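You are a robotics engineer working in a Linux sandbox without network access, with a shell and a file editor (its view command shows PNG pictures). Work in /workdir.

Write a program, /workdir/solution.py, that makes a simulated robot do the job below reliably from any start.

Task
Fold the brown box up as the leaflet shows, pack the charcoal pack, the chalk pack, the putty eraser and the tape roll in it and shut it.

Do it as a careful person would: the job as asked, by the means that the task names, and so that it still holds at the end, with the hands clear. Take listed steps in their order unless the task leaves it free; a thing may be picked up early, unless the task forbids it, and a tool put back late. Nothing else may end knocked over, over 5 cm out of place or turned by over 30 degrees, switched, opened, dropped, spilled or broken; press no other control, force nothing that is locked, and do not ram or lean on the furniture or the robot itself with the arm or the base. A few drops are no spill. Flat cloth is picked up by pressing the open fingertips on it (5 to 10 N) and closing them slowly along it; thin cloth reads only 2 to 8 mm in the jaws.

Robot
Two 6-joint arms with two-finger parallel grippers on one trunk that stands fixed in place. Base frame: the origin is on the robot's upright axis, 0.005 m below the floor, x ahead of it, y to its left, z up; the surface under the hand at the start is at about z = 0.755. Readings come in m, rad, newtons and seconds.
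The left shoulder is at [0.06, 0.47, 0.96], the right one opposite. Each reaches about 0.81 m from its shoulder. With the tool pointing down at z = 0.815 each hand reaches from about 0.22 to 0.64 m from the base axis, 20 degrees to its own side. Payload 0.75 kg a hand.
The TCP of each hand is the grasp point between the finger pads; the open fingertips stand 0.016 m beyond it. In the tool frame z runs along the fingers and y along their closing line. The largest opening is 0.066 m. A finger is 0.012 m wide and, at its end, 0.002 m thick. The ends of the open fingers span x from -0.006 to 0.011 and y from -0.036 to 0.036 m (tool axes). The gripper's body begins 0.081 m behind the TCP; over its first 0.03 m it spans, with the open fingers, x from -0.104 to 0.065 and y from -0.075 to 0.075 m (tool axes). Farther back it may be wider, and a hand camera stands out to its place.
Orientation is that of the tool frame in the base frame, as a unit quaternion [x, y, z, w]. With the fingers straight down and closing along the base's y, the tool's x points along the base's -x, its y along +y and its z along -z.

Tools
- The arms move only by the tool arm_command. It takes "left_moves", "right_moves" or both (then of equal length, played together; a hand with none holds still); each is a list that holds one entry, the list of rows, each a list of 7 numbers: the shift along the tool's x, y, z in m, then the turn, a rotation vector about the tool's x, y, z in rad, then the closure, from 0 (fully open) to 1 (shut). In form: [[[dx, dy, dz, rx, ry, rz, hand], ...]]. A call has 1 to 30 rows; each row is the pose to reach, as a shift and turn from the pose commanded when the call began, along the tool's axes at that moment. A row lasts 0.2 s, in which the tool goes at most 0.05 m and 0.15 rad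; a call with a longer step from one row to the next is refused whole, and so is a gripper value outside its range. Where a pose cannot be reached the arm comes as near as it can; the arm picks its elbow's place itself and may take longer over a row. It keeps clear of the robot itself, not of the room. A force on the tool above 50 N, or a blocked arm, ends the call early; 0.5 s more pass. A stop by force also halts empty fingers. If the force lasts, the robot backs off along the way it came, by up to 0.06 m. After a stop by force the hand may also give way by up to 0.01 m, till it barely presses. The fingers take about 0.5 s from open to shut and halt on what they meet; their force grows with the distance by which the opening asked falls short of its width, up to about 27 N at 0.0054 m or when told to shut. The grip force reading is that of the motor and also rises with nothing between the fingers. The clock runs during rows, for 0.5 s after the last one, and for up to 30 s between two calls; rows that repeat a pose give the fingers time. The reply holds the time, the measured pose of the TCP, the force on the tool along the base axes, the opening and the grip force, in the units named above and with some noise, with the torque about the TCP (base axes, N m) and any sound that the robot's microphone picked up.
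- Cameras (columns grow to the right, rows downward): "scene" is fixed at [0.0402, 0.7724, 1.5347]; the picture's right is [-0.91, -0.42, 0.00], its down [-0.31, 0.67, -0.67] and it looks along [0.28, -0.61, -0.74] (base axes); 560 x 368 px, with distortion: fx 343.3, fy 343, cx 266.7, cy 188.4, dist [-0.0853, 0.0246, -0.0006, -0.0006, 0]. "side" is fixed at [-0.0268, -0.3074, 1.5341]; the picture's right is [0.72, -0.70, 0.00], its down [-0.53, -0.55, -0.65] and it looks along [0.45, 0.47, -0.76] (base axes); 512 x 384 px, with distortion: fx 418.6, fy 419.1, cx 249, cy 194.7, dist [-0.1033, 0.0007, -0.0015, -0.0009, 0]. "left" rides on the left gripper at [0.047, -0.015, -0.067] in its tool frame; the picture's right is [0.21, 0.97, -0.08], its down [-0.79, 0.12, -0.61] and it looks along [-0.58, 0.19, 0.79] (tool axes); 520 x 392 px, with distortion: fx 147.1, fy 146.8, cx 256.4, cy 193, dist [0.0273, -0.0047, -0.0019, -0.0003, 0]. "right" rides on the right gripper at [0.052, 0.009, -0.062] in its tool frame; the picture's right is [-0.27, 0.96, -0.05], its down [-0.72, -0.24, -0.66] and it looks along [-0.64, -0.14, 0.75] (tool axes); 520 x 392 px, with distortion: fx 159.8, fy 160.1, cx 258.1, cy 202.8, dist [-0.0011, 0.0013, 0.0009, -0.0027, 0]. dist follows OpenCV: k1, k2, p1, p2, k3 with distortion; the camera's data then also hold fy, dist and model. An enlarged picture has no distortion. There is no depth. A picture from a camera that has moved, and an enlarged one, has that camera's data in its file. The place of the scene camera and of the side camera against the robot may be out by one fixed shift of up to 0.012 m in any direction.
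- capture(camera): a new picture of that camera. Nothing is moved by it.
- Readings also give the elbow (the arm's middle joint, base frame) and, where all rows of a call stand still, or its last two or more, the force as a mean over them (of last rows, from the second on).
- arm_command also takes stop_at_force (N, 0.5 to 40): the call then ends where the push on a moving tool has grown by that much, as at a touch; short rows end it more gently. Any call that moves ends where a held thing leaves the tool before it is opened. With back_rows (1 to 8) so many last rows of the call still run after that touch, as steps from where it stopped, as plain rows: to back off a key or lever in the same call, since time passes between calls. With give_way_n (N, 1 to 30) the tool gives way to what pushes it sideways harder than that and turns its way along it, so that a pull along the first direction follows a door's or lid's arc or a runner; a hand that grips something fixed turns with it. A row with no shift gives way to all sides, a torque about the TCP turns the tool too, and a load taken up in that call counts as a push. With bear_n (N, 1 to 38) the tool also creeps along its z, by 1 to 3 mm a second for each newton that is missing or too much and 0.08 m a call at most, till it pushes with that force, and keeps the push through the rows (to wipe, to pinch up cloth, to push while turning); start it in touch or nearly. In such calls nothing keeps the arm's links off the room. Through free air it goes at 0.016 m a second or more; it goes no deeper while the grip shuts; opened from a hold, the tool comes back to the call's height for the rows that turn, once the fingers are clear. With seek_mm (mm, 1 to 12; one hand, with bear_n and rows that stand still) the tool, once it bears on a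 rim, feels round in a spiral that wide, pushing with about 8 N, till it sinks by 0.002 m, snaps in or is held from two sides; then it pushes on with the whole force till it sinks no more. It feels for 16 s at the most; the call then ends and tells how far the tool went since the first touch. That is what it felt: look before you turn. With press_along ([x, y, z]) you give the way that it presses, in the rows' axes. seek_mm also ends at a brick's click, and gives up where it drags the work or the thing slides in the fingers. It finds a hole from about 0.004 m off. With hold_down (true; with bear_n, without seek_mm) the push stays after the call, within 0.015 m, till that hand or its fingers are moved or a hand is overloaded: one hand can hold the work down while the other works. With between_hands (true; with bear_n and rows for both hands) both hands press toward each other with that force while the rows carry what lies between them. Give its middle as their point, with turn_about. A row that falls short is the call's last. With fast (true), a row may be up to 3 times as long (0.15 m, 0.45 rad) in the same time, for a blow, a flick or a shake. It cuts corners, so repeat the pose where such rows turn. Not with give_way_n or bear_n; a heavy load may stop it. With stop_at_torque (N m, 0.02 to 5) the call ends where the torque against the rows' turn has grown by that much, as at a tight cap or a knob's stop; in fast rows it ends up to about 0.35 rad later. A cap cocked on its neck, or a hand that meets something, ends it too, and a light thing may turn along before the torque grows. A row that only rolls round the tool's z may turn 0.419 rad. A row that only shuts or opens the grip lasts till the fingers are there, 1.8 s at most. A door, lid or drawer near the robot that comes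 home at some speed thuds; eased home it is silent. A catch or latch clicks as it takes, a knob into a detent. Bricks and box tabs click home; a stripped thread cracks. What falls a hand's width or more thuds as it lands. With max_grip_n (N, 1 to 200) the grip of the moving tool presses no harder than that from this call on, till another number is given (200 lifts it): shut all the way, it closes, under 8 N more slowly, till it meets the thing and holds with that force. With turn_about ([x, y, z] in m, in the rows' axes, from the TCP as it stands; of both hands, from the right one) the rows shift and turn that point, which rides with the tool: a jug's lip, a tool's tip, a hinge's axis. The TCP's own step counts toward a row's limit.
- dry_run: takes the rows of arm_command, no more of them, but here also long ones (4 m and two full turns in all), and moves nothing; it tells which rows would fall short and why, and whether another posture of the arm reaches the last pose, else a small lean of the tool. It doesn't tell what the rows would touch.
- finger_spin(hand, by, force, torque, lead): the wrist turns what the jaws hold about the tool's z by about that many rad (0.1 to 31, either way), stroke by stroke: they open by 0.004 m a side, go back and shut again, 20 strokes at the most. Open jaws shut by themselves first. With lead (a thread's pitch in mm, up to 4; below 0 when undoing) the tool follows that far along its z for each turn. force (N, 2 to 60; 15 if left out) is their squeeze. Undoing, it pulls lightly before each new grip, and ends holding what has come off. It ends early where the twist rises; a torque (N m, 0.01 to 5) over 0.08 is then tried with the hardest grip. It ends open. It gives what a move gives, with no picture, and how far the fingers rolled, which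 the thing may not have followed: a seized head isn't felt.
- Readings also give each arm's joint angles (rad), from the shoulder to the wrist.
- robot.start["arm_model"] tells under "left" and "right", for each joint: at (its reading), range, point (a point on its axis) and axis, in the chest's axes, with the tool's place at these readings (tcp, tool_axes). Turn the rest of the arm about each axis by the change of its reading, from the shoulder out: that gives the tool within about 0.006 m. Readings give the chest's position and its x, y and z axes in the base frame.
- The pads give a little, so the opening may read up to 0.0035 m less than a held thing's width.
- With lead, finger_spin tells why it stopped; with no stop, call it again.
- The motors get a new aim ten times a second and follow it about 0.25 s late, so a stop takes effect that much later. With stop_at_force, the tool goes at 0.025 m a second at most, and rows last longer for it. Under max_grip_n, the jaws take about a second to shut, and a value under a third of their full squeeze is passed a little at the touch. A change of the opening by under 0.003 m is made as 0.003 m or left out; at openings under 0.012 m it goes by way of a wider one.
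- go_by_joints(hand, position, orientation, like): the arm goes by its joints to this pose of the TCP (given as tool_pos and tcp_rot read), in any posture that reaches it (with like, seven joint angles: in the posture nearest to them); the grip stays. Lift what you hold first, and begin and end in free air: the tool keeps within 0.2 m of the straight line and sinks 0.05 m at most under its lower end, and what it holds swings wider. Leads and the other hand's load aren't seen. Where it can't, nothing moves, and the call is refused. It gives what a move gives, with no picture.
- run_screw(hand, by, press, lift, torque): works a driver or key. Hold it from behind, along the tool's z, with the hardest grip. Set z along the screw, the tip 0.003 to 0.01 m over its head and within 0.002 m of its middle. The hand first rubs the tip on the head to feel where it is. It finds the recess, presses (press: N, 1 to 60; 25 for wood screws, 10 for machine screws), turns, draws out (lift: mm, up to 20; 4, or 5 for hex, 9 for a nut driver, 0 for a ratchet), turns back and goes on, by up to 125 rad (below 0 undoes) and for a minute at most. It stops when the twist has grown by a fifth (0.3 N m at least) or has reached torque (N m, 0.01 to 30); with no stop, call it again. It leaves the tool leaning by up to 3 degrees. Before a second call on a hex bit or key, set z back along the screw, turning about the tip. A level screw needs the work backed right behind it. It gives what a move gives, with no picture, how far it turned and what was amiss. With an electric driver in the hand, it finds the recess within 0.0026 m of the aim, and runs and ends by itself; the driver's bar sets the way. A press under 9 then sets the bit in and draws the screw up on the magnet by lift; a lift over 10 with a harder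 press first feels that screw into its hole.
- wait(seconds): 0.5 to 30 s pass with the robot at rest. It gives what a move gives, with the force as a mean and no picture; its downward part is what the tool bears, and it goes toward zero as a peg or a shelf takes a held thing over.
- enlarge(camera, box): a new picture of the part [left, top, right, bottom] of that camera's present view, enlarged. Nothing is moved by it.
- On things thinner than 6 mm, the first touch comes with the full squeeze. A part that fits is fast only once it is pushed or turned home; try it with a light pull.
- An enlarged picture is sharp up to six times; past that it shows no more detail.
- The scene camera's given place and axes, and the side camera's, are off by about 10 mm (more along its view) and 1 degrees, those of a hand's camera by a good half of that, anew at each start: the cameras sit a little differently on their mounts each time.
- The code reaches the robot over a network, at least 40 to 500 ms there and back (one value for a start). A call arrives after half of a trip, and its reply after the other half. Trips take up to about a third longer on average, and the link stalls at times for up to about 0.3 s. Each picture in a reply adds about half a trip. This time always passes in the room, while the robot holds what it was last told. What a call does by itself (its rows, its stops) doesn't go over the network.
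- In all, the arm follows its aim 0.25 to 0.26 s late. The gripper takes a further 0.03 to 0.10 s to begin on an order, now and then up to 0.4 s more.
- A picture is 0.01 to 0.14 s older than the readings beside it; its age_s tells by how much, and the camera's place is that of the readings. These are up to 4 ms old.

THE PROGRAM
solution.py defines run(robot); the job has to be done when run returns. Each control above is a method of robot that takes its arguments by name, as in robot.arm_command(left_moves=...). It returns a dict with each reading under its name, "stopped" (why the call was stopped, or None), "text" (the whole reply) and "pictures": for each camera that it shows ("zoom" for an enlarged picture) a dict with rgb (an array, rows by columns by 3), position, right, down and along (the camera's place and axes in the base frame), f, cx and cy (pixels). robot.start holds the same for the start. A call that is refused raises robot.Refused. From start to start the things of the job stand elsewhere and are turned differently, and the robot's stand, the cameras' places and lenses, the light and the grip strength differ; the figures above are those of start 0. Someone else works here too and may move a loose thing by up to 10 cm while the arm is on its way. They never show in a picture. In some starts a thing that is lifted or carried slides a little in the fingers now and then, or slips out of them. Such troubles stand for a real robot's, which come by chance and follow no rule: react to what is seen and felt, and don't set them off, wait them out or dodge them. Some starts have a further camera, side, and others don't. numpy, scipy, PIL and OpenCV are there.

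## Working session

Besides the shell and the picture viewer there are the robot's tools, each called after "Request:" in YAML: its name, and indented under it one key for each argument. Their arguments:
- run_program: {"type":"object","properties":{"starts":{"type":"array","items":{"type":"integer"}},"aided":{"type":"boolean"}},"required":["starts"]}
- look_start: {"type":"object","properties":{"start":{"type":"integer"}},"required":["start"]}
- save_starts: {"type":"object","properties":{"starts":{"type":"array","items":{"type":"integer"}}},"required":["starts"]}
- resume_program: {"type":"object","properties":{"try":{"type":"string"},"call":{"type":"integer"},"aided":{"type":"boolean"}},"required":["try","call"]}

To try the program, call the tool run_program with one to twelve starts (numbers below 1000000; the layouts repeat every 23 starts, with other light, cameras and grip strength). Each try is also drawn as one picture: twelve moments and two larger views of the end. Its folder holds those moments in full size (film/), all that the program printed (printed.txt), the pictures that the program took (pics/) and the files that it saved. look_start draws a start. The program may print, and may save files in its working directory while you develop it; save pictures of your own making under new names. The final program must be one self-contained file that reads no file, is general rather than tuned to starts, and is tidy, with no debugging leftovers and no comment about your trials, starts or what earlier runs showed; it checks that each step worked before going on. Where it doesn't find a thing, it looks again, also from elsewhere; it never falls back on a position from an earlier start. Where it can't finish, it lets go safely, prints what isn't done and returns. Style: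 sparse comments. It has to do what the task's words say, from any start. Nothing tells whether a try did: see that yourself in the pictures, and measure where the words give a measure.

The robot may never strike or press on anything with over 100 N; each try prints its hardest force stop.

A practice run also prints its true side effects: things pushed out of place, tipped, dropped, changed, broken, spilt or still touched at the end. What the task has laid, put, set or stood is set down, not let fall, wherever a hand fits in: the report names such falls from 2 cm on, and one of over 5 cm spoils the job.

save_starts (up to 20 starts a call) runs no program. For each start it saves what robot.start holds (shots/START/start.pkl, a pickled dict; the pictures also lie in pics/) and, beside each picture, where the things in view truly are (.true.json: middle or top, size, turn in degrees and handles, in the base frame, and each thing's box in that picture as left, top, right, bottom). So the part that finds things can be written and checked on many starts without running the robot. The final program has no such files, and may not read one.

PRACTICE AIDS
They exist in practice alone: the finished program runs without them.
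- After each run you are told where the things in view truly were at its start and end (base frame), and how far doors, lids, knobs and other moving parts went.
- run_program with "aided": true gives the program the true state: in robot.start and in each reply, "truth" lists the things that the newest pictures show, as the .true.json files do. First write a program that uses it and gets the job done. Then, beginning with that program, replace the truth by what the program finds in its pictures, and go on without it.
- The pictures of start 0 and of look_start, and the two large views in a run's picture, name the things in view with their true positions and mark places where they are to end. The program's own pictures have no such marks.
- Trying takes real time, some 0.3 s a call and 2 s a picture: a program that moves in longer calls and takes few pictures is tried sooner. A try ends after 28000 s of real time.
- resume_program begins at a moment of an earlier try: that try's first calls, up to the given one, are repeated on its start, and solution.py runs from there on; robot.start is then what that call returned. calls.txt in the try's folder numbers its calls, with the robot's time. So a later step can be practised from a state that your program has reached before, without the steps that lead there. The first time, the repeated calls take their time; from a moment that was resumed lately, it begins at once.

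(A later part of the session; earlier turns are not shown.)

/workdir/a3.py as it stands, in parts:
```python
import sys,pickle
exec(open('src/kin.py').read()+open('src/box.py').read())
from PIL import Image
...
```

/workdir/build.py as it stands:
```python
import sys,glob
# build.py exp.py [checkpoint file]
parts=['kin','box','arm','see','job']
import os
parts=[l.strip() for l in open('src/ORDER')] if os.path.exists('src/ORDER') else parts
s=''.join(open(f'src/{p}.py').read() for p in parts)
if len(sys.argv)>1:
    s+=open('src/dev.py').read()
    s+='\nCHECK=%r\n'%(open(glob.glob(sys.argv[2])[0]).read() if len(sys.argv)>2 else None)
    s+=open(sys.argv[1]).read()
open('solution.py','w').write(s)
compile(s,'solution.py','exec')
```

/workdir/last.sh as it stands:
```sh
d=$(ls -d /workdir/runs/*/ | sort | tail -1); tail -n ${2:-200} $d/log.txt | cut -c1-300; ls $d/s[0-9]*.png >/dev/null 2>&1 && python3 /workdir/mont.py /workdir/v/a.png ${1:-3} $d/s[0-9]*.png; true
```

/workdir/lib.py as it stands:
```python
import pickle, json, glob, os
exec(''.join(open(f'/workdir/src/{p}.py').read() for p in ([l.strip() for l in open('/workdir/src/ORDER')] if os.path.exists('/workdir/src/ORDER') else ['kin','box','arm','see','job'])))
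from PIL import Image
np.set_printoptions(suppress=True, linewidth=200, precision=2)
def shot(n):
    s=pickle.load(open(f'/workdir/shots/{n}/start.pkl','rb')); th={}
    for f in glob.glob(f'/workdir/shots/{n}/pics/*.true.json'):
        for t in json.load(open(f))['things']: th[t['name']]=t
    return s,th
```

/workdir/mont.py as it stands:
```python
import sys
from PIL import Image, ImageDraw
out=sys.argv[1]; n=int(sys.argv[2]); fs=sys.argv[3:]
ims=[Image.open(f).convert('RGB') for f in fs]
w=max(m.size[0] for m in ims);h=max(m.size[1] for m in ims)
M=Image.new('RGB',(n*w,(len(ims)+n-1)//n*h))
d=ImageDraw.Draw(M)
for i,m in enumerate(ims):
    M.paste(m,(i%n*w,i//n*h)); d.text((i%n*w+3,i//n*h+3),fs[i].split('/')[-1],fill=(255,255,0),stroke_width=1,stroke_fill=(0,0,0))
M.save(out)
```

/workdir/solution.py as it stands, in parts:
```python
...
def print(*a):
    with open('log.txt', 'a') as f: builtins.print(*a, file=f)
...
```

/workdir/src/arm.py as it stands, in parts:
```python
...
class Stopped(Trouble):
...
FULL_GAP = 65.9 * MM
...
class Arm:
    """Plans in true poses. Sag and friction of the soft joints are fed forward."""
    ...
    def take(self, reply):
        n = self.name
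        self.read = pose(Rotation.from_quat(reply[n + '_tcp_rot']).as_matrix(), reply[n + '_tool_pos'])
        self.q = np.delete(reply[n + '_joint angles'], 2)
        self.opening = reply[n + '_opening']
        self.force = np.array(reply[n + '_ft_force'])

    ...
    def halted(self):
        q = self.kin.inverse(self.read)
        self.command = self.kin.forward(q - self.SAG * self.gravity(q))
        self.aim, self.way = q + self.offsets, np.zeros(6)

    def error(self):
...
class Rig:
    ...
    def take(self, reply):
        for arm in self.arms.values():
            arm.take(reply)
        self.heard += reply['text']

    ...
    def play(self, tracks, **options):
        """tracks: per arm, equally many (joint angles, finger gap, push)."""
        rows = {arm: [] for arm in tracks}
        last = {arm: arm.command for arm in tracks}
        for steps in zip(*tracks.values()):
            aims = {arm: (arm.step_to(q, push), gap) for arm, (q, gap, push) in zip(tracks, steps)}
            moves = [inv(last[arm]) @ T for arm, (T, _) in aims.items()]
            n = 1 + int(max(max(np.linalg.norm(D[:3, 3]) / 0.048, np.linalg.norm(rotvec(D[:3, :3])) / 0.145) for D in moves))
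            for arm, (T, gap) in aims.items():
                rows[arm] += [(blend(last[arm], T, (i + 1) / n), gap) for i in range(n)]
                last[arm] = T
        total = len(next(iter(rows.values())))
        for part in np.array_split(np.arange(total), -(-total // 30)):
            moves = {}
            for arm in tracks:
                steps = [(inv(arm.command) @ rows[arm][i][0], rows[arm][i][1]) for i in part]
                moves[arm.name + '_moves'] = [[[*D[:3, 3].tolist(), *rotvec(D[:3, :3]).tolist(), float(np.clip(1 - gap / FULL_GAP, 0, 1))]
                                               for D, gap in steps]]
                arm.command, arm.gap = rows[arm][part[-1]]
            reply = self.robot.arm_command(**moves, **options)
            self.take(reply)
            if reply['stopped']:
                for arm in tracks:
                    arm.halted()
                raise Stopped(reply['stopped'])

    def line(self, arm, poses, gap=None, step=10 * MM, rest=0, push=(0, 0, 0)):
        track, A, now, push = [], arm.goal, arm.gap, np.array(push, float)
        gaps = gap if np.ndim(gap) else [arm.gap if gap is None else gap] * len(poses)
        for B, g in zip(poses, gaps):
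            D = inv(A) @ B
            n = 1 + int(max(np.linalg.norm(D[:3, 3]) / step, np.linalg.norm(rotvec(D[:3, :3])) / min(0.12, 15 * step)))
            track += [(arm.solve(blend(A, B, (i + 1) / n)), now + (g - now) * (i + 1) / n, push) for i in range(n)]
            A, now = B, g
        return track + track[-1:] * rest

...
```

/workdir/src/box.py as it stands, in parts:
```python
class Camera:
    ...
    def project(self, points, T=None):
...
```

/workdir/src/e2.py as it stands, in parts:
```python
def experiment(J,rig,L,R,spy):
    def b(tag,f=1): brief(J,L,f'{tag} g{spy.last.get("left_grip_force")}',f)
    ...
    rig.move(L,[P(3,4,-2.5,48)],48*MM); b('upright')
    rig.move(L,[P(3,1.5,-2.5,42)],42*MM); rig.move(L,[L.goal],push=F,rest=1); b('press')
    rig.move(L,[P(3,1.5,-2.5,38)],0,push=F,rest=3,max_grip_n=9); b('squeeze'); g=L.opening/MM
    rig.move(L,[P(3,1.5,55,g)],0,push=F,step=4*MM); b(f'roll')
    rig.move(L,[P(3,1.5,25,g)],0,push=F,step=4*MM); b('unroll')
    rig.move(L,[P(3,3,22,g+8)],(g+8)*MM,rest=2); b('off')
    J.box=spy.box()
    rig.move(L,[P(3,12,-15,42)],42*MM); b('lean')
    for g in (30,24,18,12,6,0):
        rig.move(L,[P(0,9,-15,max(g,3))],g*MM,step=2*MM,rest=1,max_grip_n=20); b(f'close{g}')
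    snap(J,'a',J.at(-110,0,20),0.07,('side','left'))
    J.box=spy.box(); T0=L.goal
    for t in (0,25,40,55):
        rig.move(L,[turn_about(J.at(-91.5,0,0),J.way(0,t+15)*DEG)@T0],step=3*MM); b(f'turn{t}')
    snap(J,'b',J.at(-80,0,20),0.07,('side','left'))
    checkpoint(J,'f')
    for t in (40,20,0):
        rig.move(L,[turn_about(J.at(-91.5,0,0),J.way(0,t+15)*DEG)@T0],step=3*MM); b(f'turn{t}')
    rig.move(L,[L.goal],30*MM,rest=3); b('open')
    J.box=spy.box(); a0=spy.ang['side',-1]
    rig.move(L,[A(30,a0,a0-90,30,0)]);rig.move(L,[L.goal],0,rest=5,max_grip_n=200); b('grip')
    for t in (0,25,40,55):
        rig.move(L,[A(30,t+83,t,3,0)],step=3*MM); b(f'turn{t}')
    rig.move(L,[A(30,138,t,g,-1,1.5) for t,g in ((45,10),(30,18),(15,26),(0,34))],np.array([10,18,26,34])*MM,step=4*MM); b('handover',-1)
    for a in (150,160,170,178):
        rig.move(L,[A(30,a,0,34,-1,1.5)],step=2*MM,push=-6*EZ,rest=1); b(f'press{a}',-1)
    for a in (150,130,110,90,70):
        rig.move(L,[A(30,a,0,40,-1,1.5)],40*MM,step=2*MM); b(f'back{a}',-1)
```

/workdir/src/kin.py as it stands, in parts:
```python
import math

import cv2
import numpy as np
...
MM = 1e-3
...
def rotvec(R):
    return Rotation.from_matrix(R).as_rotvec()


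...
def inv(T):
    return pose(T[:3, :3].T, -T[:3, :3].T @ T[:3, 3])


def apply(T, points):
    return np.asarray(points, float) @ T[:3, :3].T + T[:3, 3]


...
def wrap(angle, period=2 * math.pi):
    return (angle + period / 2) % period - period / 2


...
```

```bash
cd /workdir && python3 - <<'E'
s=open('src/arm.py').read()
a=s.index("        total = len(next"); b=s.index("    def line")
s=s[:a]+'''        done, total = 0, len(next(iter(rows.values())))
        while done < total:
            part = range(done, min(done + 30, total))
            moves = {}
            for arm in tracks:
                steps = [(inv(arm.command) @ rows[arm][i][0], rows[arm][i][1]) for i in part]
                moves[arm.name + '_moves'] = [[[*D[:3, 3].tolist(), *rotvec(D[:3, :3]).tolist(), float(np.clip(1 - gap / FULL_GAP, 0, 1))]
                                               for D, gap in steps]]
                arm.command, arm.gap = rows[arm][part[-1]]
            reply = self.robot.arm_command(**moves, **options)
            self.take(reply)
            if not reply['stopped']:
                done += len(part)
                continue
            for arm in tracks:
                arm.halted()
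            if 'held thing' not in reply['stopped']:
                raise Stopped(reply['stopped'])
            done += int(re.search(r'row (\\d+)', reply['stopped']).group(1))
            done = min(done, total - 1)

'''+s[b:]
s=s.replace("""        self.aim, self.way = q + self.offsets, np.zeros(6)
""","")
open('src/arm.py','w').write(s)
s=open('src/kin.py').read().replace("import math\n","import math\nimport re\n");open('src/kin.py','w').write(s)
s=open('src/e2.py').read()
a=s.index("    g=50"); b=s.index("    for g in (30,24")
s=s[:a]+s[b:].replace("(30,24,18,12,6,0)","(6,3,0)")
s=s.replace("    for t in (40,20,0):","    spy.wait(seconds=10)\n    for t in (40,20,0):").replace("    for a in (150,130","    spy.wait(seconds=10)\n    for a in (150,130")
open('src/e2.py','w').write(s)
E
python3 build.py src/e2.py 'runs/015*/ck_end.txt'
```

```text
(no output)
```

Request:
resume_program:
  try: "015_start2"
  call: 61
  aided: true

```text
start 2: the program ran to its end; ended at 210 s after 34 calls; force stops 0; side effects: none; picture: runs/016_start2/film.png
truly, at the start (base frame, m): brown box middle [0.425, 0.055, 0.745], turned -12.0 degrees; charcoal pack middle [0.48, -0.273, 0.76], turned 85.0 degrees; brown box inside top [0.426, 0.057, 0.746], turned -12.0 degrees; chalk pack middle [0.393, -0.245, 0.76], turned -92.0 degrees; putty eraser middle [0.332, -0.24, 0.759], turned -142.0 degrees; tape roll middle [0.276, -0.197, 0.76], turned 174.0 degrees; brown box left side middle [0.314, 0.078, 0.745], turned to 0.0 degrees (shut 90.0, open 0.0); brown box left front ear middle [0.289, -0.041, 0.745], turned to -0.0 degrees (shut 90.0, open 0.0); brown box front wall middle [0.401, -0.062, 0.745], turned to -0.0 degrees (shut 90.0, open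 0.0); brown box wall top middle [0.396, -0.087, 0.745], turned to 0.0 degrees (shut 90.0, open 0.0); brown box inner wall middle [0.391, -0.112, 0.745], turned to 0.0 degrees (shut 90.0, open 0.0); brown box left back ear middle [0.338, 0.194, 0.745], turned to 0.0 degrees (shut 90.0, open 0.0); brown box back wall middle [0.45, 0.172, 0.745], turned to -0.0 degrees (shut 90.0, open 0.0); brown box right side middle [0.537, 0.032, 0.745], turned to 0.0 degrees (shut 90.0, open 0.0); red drape middle [0.322, -0.421, 0.762], its own corners [[0.293, -0.4, 0.744], [0.235, -0.459, 0.76], [0.382, -0.494, 0.744], [0.361, -0.339, 0.744]], 28% lying open; brown box right front ear middle [0.512, -0.087, 0.745], turned to -0.0 degrees (shut 90.0, open 0.0)
truly, at the end (base frame, m): brown box middle [0.425, 0.161, 0.745], turned -8.0 degrees; charcoal pack middle [0.48, -0.273, 0.76], turned 85.0 degrees; brown box inside top [0.426, 0.163, 0.746], turned -8.0 degrees; chalk pack middle [0.393, -0.245, 0.76], turned -92.0 degrees; putty eraser middle [0.332, -0.24, 0.759], turned -142.0 degrees; tape roll middle [0.276, -0.197, 0.76], turned 174.0 degrees; brown box left side middle [0.337, 0.173, 0.767], turned to 96.4 degrees (shut 90.0, open 0.0); brown box left back ear middle [0.335, 0.287, 0.769], turned to -42.5 degrees (shut 90.0, open 0.0); brown box left front ear middle [0.303, 0.062, 0.769], turned to -42.1 degrees (shut 90.0, open 0.0); brown box front wall middle [0.409, 0.043, 0.745], turned to 0.2 degrees (shut 90.0, open 0.0); brown box back wall middle [0.441, 0.28, 0.745], turned to -0.0 degrees (shut 90.0, open 0.0); brown box wall top middle [0.406, 0.018, 0.745], turned to -0.0 degrees (shut 90.0, open 0.0); brown box inner wall middle [0.403, -0.008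, 0.745], turned to -0.0 degrees (shut 90.0, open 0.0); brown box right side middle [0.538, 0.146, 0.745], turned to 1.3 degrees (shut 90.0, open 0.0); brown box left lid wing middle [0.353, 0.41, 0.745], turned to 0.0 degrees (shut 90.0, open 0.0); brown box right back ear middle [0.554, 0.264, 0.745], turned to 0.3 degrees (shut 90.0, open 0.0)
truly, parts that move: brown box left side turns from 90 (shut) to 0 (open) degrees: 0 at the start, 0 to 161.1 on the way, 96.4 at the end; brown box left front ear turns from 90 (shut) to 0 (open) degrees: -0 at the start, -74.6 to -0 on the way, -42.1 at the end; brown box front wall turns from 90 (shut) to 0 (open) degrees: -0 at the start, -0 to 0.5 on the way, 0.2 at the end; brown box wall top turns from 90 (shut) to 0 (open) degrees: 0 at the start, 0 to 0 on the way, -0 at the end; brown box inner wall turns from 90 (shut) to 0 (open) degrees: 0 at the start, 0 to 0 on the way, -0 at the end; brown box left back ear turns from 90 (shut) to 0 (open) degrees: 0 at the start, -75.2 to 0 on the way, -42.5 at the end; brown box back wall turns from 90 (shut) to 0 (open) degrees: -0 at the start, -0.8 to 0.5 on the way, -0 at the end; brown box right side turns from 90 (shut) to 0 (open) degrees: 0 at the start, 0 to 1.9 on the way, 1.3 at the end
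```

```bash
cd /workdir && ./last.sh 2
```

```text
#62 close6 g2.5 [-90.6,0.4,9.4] F[4,-3,9] o6.8 box [415,163,745] -8 t0 s-=63
  #63 ! stopped in row 2 (left hand): the held thing left the tool; the commanded pose is now the measured one
#64 close3 g21.9 [-90.2,0.3,9.9] F[-4,6,10] o2.2 box [414,163,745] -8 t0 s-=73
#65 close0 g21.5 [-90.0,0.2,9.9] F[-2,1,8] o2.2 box [414,163,745] -8 t0 s-=73
#68 turn0 g22.0 [-93.4,1.3,10.2] F[-11,7,6] o2.2 box [413,162,745] -9 t0 s-=88
#69 turn25 g22.2 [-90.2,2.0,9.1] F[-14,8,4] o2.2 box [412,163,745] -9 t0 s-=112
#70 turn40 g22.3 [-87.8,1.2,8.8] F[-17,9,5] o2.2 box [412,163,746] -9 t0 s-=127
#71 turn55 g21.7 [-84.3,0.2,11.7] F[-23,11,14] o2.5 box [414,162,748] -9 t2 s-=138 fe-=-5 be-=-5 s+=2
CHECKPOINT f call 73
#75 turn40 g22.3 [-88.2,2.3,9.5] F[18,-10,-9] o2.2 box [412,163,746] -9 t1 s-=128
#76 turn20 g22.4 [-91.0,2.2,10.3] F[14,-8,-7] o2.2 box [411,163,746] -9 t0 s-=109
#77 turn0 g21.6 [-94.2,1.4,11.0] F[13,-8,-6] o2.2 box [412,162,746] -9 t0 s-=90
#78 open g0.1 [-80.4,1.1,10.9] F[-4,3,-1] o29.9 box [412,162,745] -9 t0 s-=82
#80 grip g21.9 [-96.0,0.6,28.8] F[12,-10,-1] o2.2 box [412,163,745] -9 t0 s-=82
#81 turn0 g21.7 [-94.0,0.4,29.1] F[-11,8,4] o2.2 box [410,163,745] -9 t0 s-=90
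#82 turn25 g21.8 [-82.1,1.3,27.0] F[-15,8,3] o2.2 box [410,163,745] -9 t0 s-=114
#83 turn40 g22.0 [-75.2,0.4,23.2] F[-18,9,4] o2.2 box [411,163,746] -9 t1 s-=129
#84 turn55 g22.2 [-69.9,0.1,19.5] F[-24,9,8] o2.5 box [412,162,746] -9 t1 s-=140 fe-=-7 be-=-7
#85 handover g2.0 [-71.0,-0.5,22.7] F[11,-9,-2] o32.8 box [420,161,745] -8 t0 s-=124
#86 press150 g1.7 [-68.2,0.7,16.7] F[-15,8,14] o33.1 box [420,161,745] -8 t0 s-=138 fe-=-4 be-=-4
#87 press160 g2.8 [-66.5,0.6,14.7] F[-18,9,20] o33.8 box [420,161,745] -8 t0 s-=143 fe-=-14 be-=-14
#88 press170 g4.1 [-65.2,0.4,13.4] F[-20,12,28] o34.2 box [420,161,745] -8 t0 s-=147 fe-=-24 be-=-24
#89 press178 g5.5 [-64.3,0.6,12.3] F[-21,12,32] o34.6 box [420,161,745] -8 t0 s-=150 fe-=-35 be-=-36
#91 back150 g0.3 [-67.7,-0.1,16.8] F[9,-7,-6] o40.0 box [421,161,745] -8 t0 s-=137 fe-=-42 be-=-42
#92 back130 g0.2 [-75.4,0.6,22.8] F[13,-8,-8] o40.0 box [424,161,745] -8 t0 s-=107 fe-=-42 be-=-42
#93 back110 g0.1 [-83.8,1.1,27.3] F[14,-10,-7] o40.0 box [425,161,745] -8 t0 s-=96 fe-=-42 be-=-42
#94 back90 g0.0 [-93.1,1.1,28.4] F[14,-10,-6] o40.0 box [425,161,745] -8 t0 s-=96 fe-=-42 be-=-42
#95 back70 g0.1 [-104.3,1.1,27.0] F[13,-9,-6] o40.0 box [425,161,745] -8 t0 s-=96 fe-=-42 be-=-42
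CHECKPOINT end call 95
```

View /workdir/v/a.png

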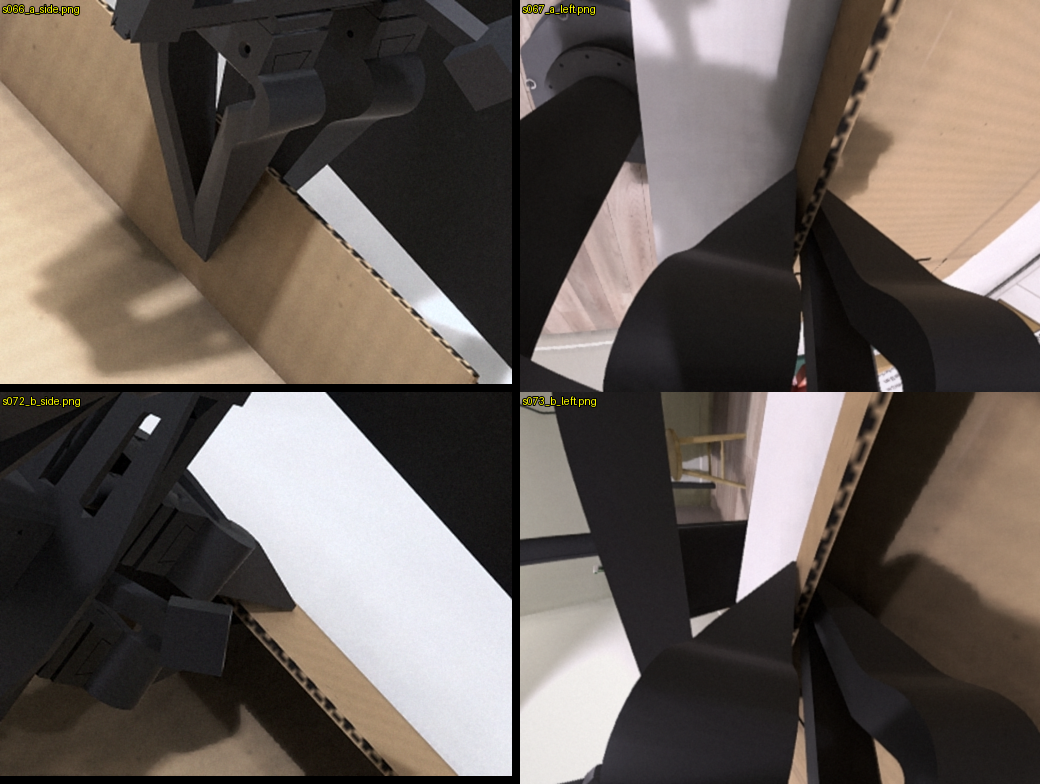

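```bash
cd /workdir
cat > a8.py <<'E'
from lib import *
d=pickle.load(open('runs/003_start2/g0a.pkl','rb')); print(type(d), [type(x) for x in d] if not isinstance(d,dict) else d.keys())
E
python3 a8.py; ls runs/003_start2/*.png | xargs -n1 basename | tr '\n' ' '; grep -n "pkl\|enlarge\|capture" runs/003_start2/solution.py
```

```text
<class 'dict'> dict_keys(['position', 'right', 'down', 'along', 'f', 'cx', 'cy', 'age_s', 'rgb'])
film.png g0a.png g0b.png g0c.png g1a.png g1b.png g1c.png g2a.png g2b.png g2c.png 14:        r=call('enlarge',camera=cam,box=[int(x-h),int(y-h),int(x+h),int(y+h)])
15:        p=r['pictures']['zoom'];Image.fromarray(p['rgb']).save(name+'.png');pickle.dump(p,open(name+'.pkl','wb'))
27:    call('capture',camera='left')
```

```bash
cd /workdir && cat > a8.py <<'E'
from lib import *
def hand_spheres(gap):
    S=[]
    for f in (-1,1):
        for d,r in ((1,1),(8,2.5),(17,4),(28,6),(42,8),(58,11),(76,15),(92,15)):
            for x in (-2.3-min(.384*d,26)+r, 7.3+min(.23*d,16)-r):
                S.append((x,f*(gap/2+.123*min(d,76)+r),16-d,r))
    S+=[(x,y,-97,17) for x in (-16,16) for y in (-40,-14,14,40)]
    S+=[(-50,0,-105,20),(-82,0,-108,29),(50,0,-78,20)]+[(0,0,z,34) for z in (-130,-165,-200)]
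    return np.array(S)*MM
tiles=[]
for n,cam,h in ((1,'scene','left'),(2,'scene','left'),(6,'scene','left'),(14,'scene','right'),(17,'scene','left'),(18,'scene','right'),(0,'side','left'),(3,'side','left')):
    s,th=shot(n);a=Arm(h,s);c=Camera(s['pictures'][cam]);S=hand_spheres(66);P=apply(a.read,S[:,:3])
    px=c.project(P);d=np.linalg.norm(P-c.T[:3,3],axis=1);m=px.mean(0);hw=0.15/d.mean()*c.focal[0];k=200/hw
    M=np.array([[k,0,200-k*m[0]],[0,k,200-k*m[1]]]);im=cv2.warpAffine((255*(c.rgb/255.)**.5).astype(np.uint8),M,(400,400),flags=cv2.INTER_CUBIC)
    for p,r in zip(px,S[:,3]/d*c.focal[0]*k): cv2.circle(im,tuple(int(v) for v in M@np.r_[p,1]),int(r),(255,255,0),1)
    tiles.append(im)
Image.fromarray(np.vstack([np.hstack(tiles[i:i+4]) for i in (0,4)])).save('v/a.png')
E
python3 a8.py
```

```text
(no output)
```

View /workdir/v/a.png

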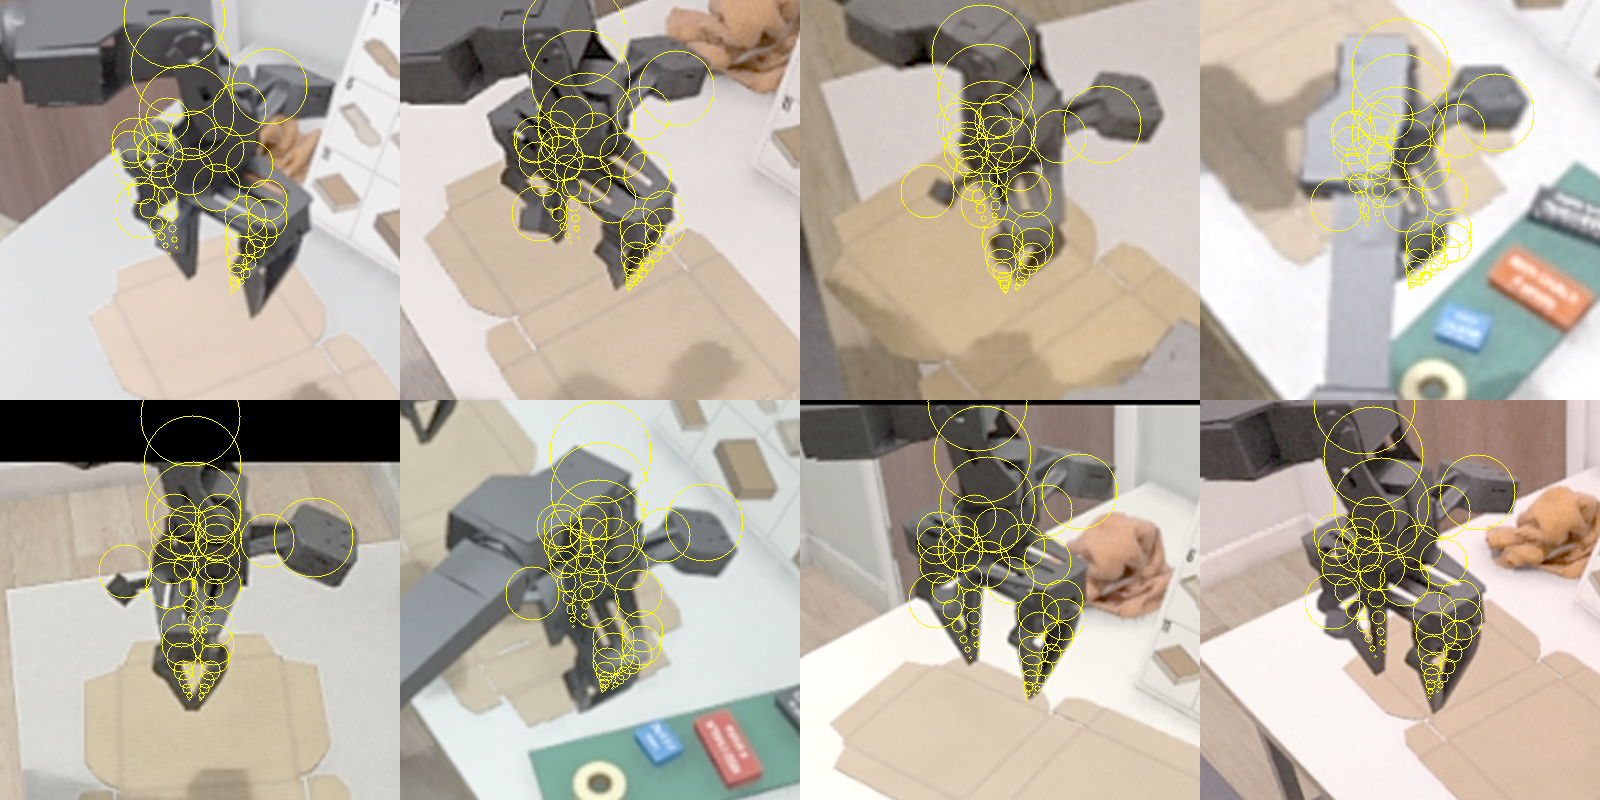

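```bash
cd /workdir && cat > a9.py <<'E'
from lib import *
for n in range(20):
    s,th=shot(n);b=th['brown box'];g=th.get('narrow green board')
    o=f"{n:2d} box {b['centre'][0]:.2f},{b['centre'][1]:.2f},{b['yaw']:3.0f} "
    if g: o+=f"brd {g['centre'][0]:.2f},{g['centre'][1]:5.2f},{wrap(g['yaw']-90,180):3.0f} "
    for k in ('charcoal pack','chalk pack','putty eraser','tape roll'):
        t=th.get(k)
        if not t: o+='| ? '; continue
        x,y,_=t['centre'];rl,rr=math.hypot(x-.06,y-.47),math.hypot(x-.06,y+.47)
        o+=f"| {x:.2f},{y:5.2f},{wrap(t['yaw'],180):3.0f} L{rl*100:.0f} R{rr*100:.0f} "
    print(o)
print([k for n in range(20) for k in shot(n)[1] if 'brown' not in k and k not in ('charcoal pack','chalk pack','putty eraser','tape roll','narrow green board','red drape')])
E
python3 a9.py
```

```text
 0 box 0.47,0.22, 13 brd 0.45,-0.07, 18 | 0.33,-0.11,-73 L64 R45 | 0.41,-0.10,-20 L67 R51 | 0.48,-0.08,-69 L69 R58 | 0.58,-0.01, 52 L71 R69 
 1 box 0.39,0.20,-23 brd 0.48,-0.05,  8 | 0.59,-0.04, 87 L74 R69 | 0.52,-0.06, 70 L70 R62 | 0.45,-0.05,-12 L65 R57 | 0.37,-0.04,-23 L60 R52 
 2 box 0.42,0.06,-12 | 0.48,-0.27, 85 L85 R46 | 0.39,-0.24, 88 L79 R40 | 0.33,-0.24, 38 L76 R36 | 0.28,-0.20, -6 L70 R35 
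 3 box 0.51,0.19, -5 brd 0.46,-0.11,  7 | 0.56,-0.10, 83 L76 R62 | 0.48,-0.12, 81 L73 R55 | 0.42,-0.10, 19 L67 R51 | 0.33,-0.13, 32 L66 R43 
 4 box 0.43,0.13, -9 brd 0.43,-0.16, -1 | 0.55,-0.15, 63 L79 R58 | 0.49,-0.14, 78 L75 R54 | 0.39,-0.14,  4 L69 R46 | 0.32,-0.17,  6 L69 R40 
 5 box 0.50,0.25, 35 brd 0.48,-0.07, 10 | 0.60,-0.05, 79 L75 R68 | 0.53,-0.05,-90 L70 R63 | 0.45,-0.05, 63 L65 R57 | 0.35,-0.06,-58 L61 R50 
 6 box 0.42,0.10, 24 | 0.60,-0.15, 78 L83 R62 | 0.49,-0.16,-61 L76 R53 | 0.41,-0.18, 42 L74 R45 | 0.33,-0.19, 71 L71 R39 
 7 box 0.49,0.31,  6 brd 0.47,-0.05, -9 | 0.59,-0.07, 85 L76 R66 | 0.50,-0.07, 83 L70 R60 | 0.44,-0.03,-47 L63 R58 | 0.34,-0.01, 33 L56 R54 
 8 box 0.44,0.07,  2 | 0.33,-0.24,-70 L76 R35 | 0.41,-0.24, 34 L79 R42 | 0.50,-0.23,-90 L83 R51 | 0.56,-0.23,-87 L86 R56 
 9 box 0.46,0.17,  3 brd 0.43,-0.16,  4 | 0.57,-0.14,-82 L79 R61 | 0.47,-0.14,-74 L74 R53 | 0.41,-0.16,-34 L72 R47 | 0.32,-0.16,-75 L68 R41 
10 box 0.44,0.12,  9 | 0.66,-0.15,-78 L86 R68 | 0.59,-0.19, 59 L85 R60 | 0.52,-0.18,-23 L80 R55 | 0.46,-0.20, 80 L77 R48 
11 box 0.40,0.10,-24 brd 0.43,-0.18,-10 | 0.55,-0.21, 45 L84 R55 | 0.48,-0.18, 76 L77 R51 | 0.39,-0.16,-19 L71 R45 | 0.32,-0.15,  4 L68 R41 
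12 box 0.50,0.23,  4 brd 0.48,-0.07,-11 | 0.58,-0.10, 77 L77 R64 | 0.52,-0.07, 53 L71 R61 | 0.45,-0.04,-75 L64 R58 | 0.38,-0.04,  6 L60 R54 
13 box 0.48,0.18,  9 | 0.60,-0.11,-80 L79 R65 | 0.53,-0.10,-61 L74 R60 | 0.44,-0.09, 31 L67 R54 | 0.38,-0.07, 53 L62 R51 
14 box 0.46,0.31,  6 brd 0.50, 0.01, 20 | 0.60, 0.05,-53 L69 R75 | 0.53, 0.01,-67 L66 R67 | 0.44, 0.01,-51 L60 R61 | 0.39,-0.04, -3 L61 R54 
15 box 0.44,0.19,  4 | 0.56,-0.12,-72 L77 R61 | 0.48,-0.12, 77 L73 R55 | 0.43,-0.10,  5 L68 R52 | 0.36,-0.09,-17 L64 R48 
16 box 0.43,0.15,  9 | 0.56,-0.15, 76 L80 R59 | 0.48,-0.15,-74 L75 R53 | 0.42,-0.17, 51 L73 R47 | 0.33,-0.17, 71 L69 R41 
17 box 0.44,0.31,  4 | 0.62, 0.04,-70 L71 R75 | 0.55,-0.00, 83 L68 R68 | 0.48,-0.03, 22 L65 R60 | 0.41,-0.04,-14 L62 R55 
18 box 0.39,0.10, 10 brd 0.49,-0.20, -2 | 0.60,-0.21,-79 L87 R61 | 0.51,-0.20,-88 L81 R52 | 0.45,-0.17,-79 L75 R49 | 0.38,-0.21, 49 L75 R41 
19 box 0.45,0.17,  3 brd 0.42,-0.11, -3 | 0.54,-0.11, 86 L76 R60 | 0.47,-0.10, 30 L70 R55 | 0.37,-0.09, 69 L64 R50 | 0.29,-0.12, 37 L64 R42 
['wooden tray', 'half bush', 'wooden tray', 'half bush', 'half bush', 'bearing bed']
```

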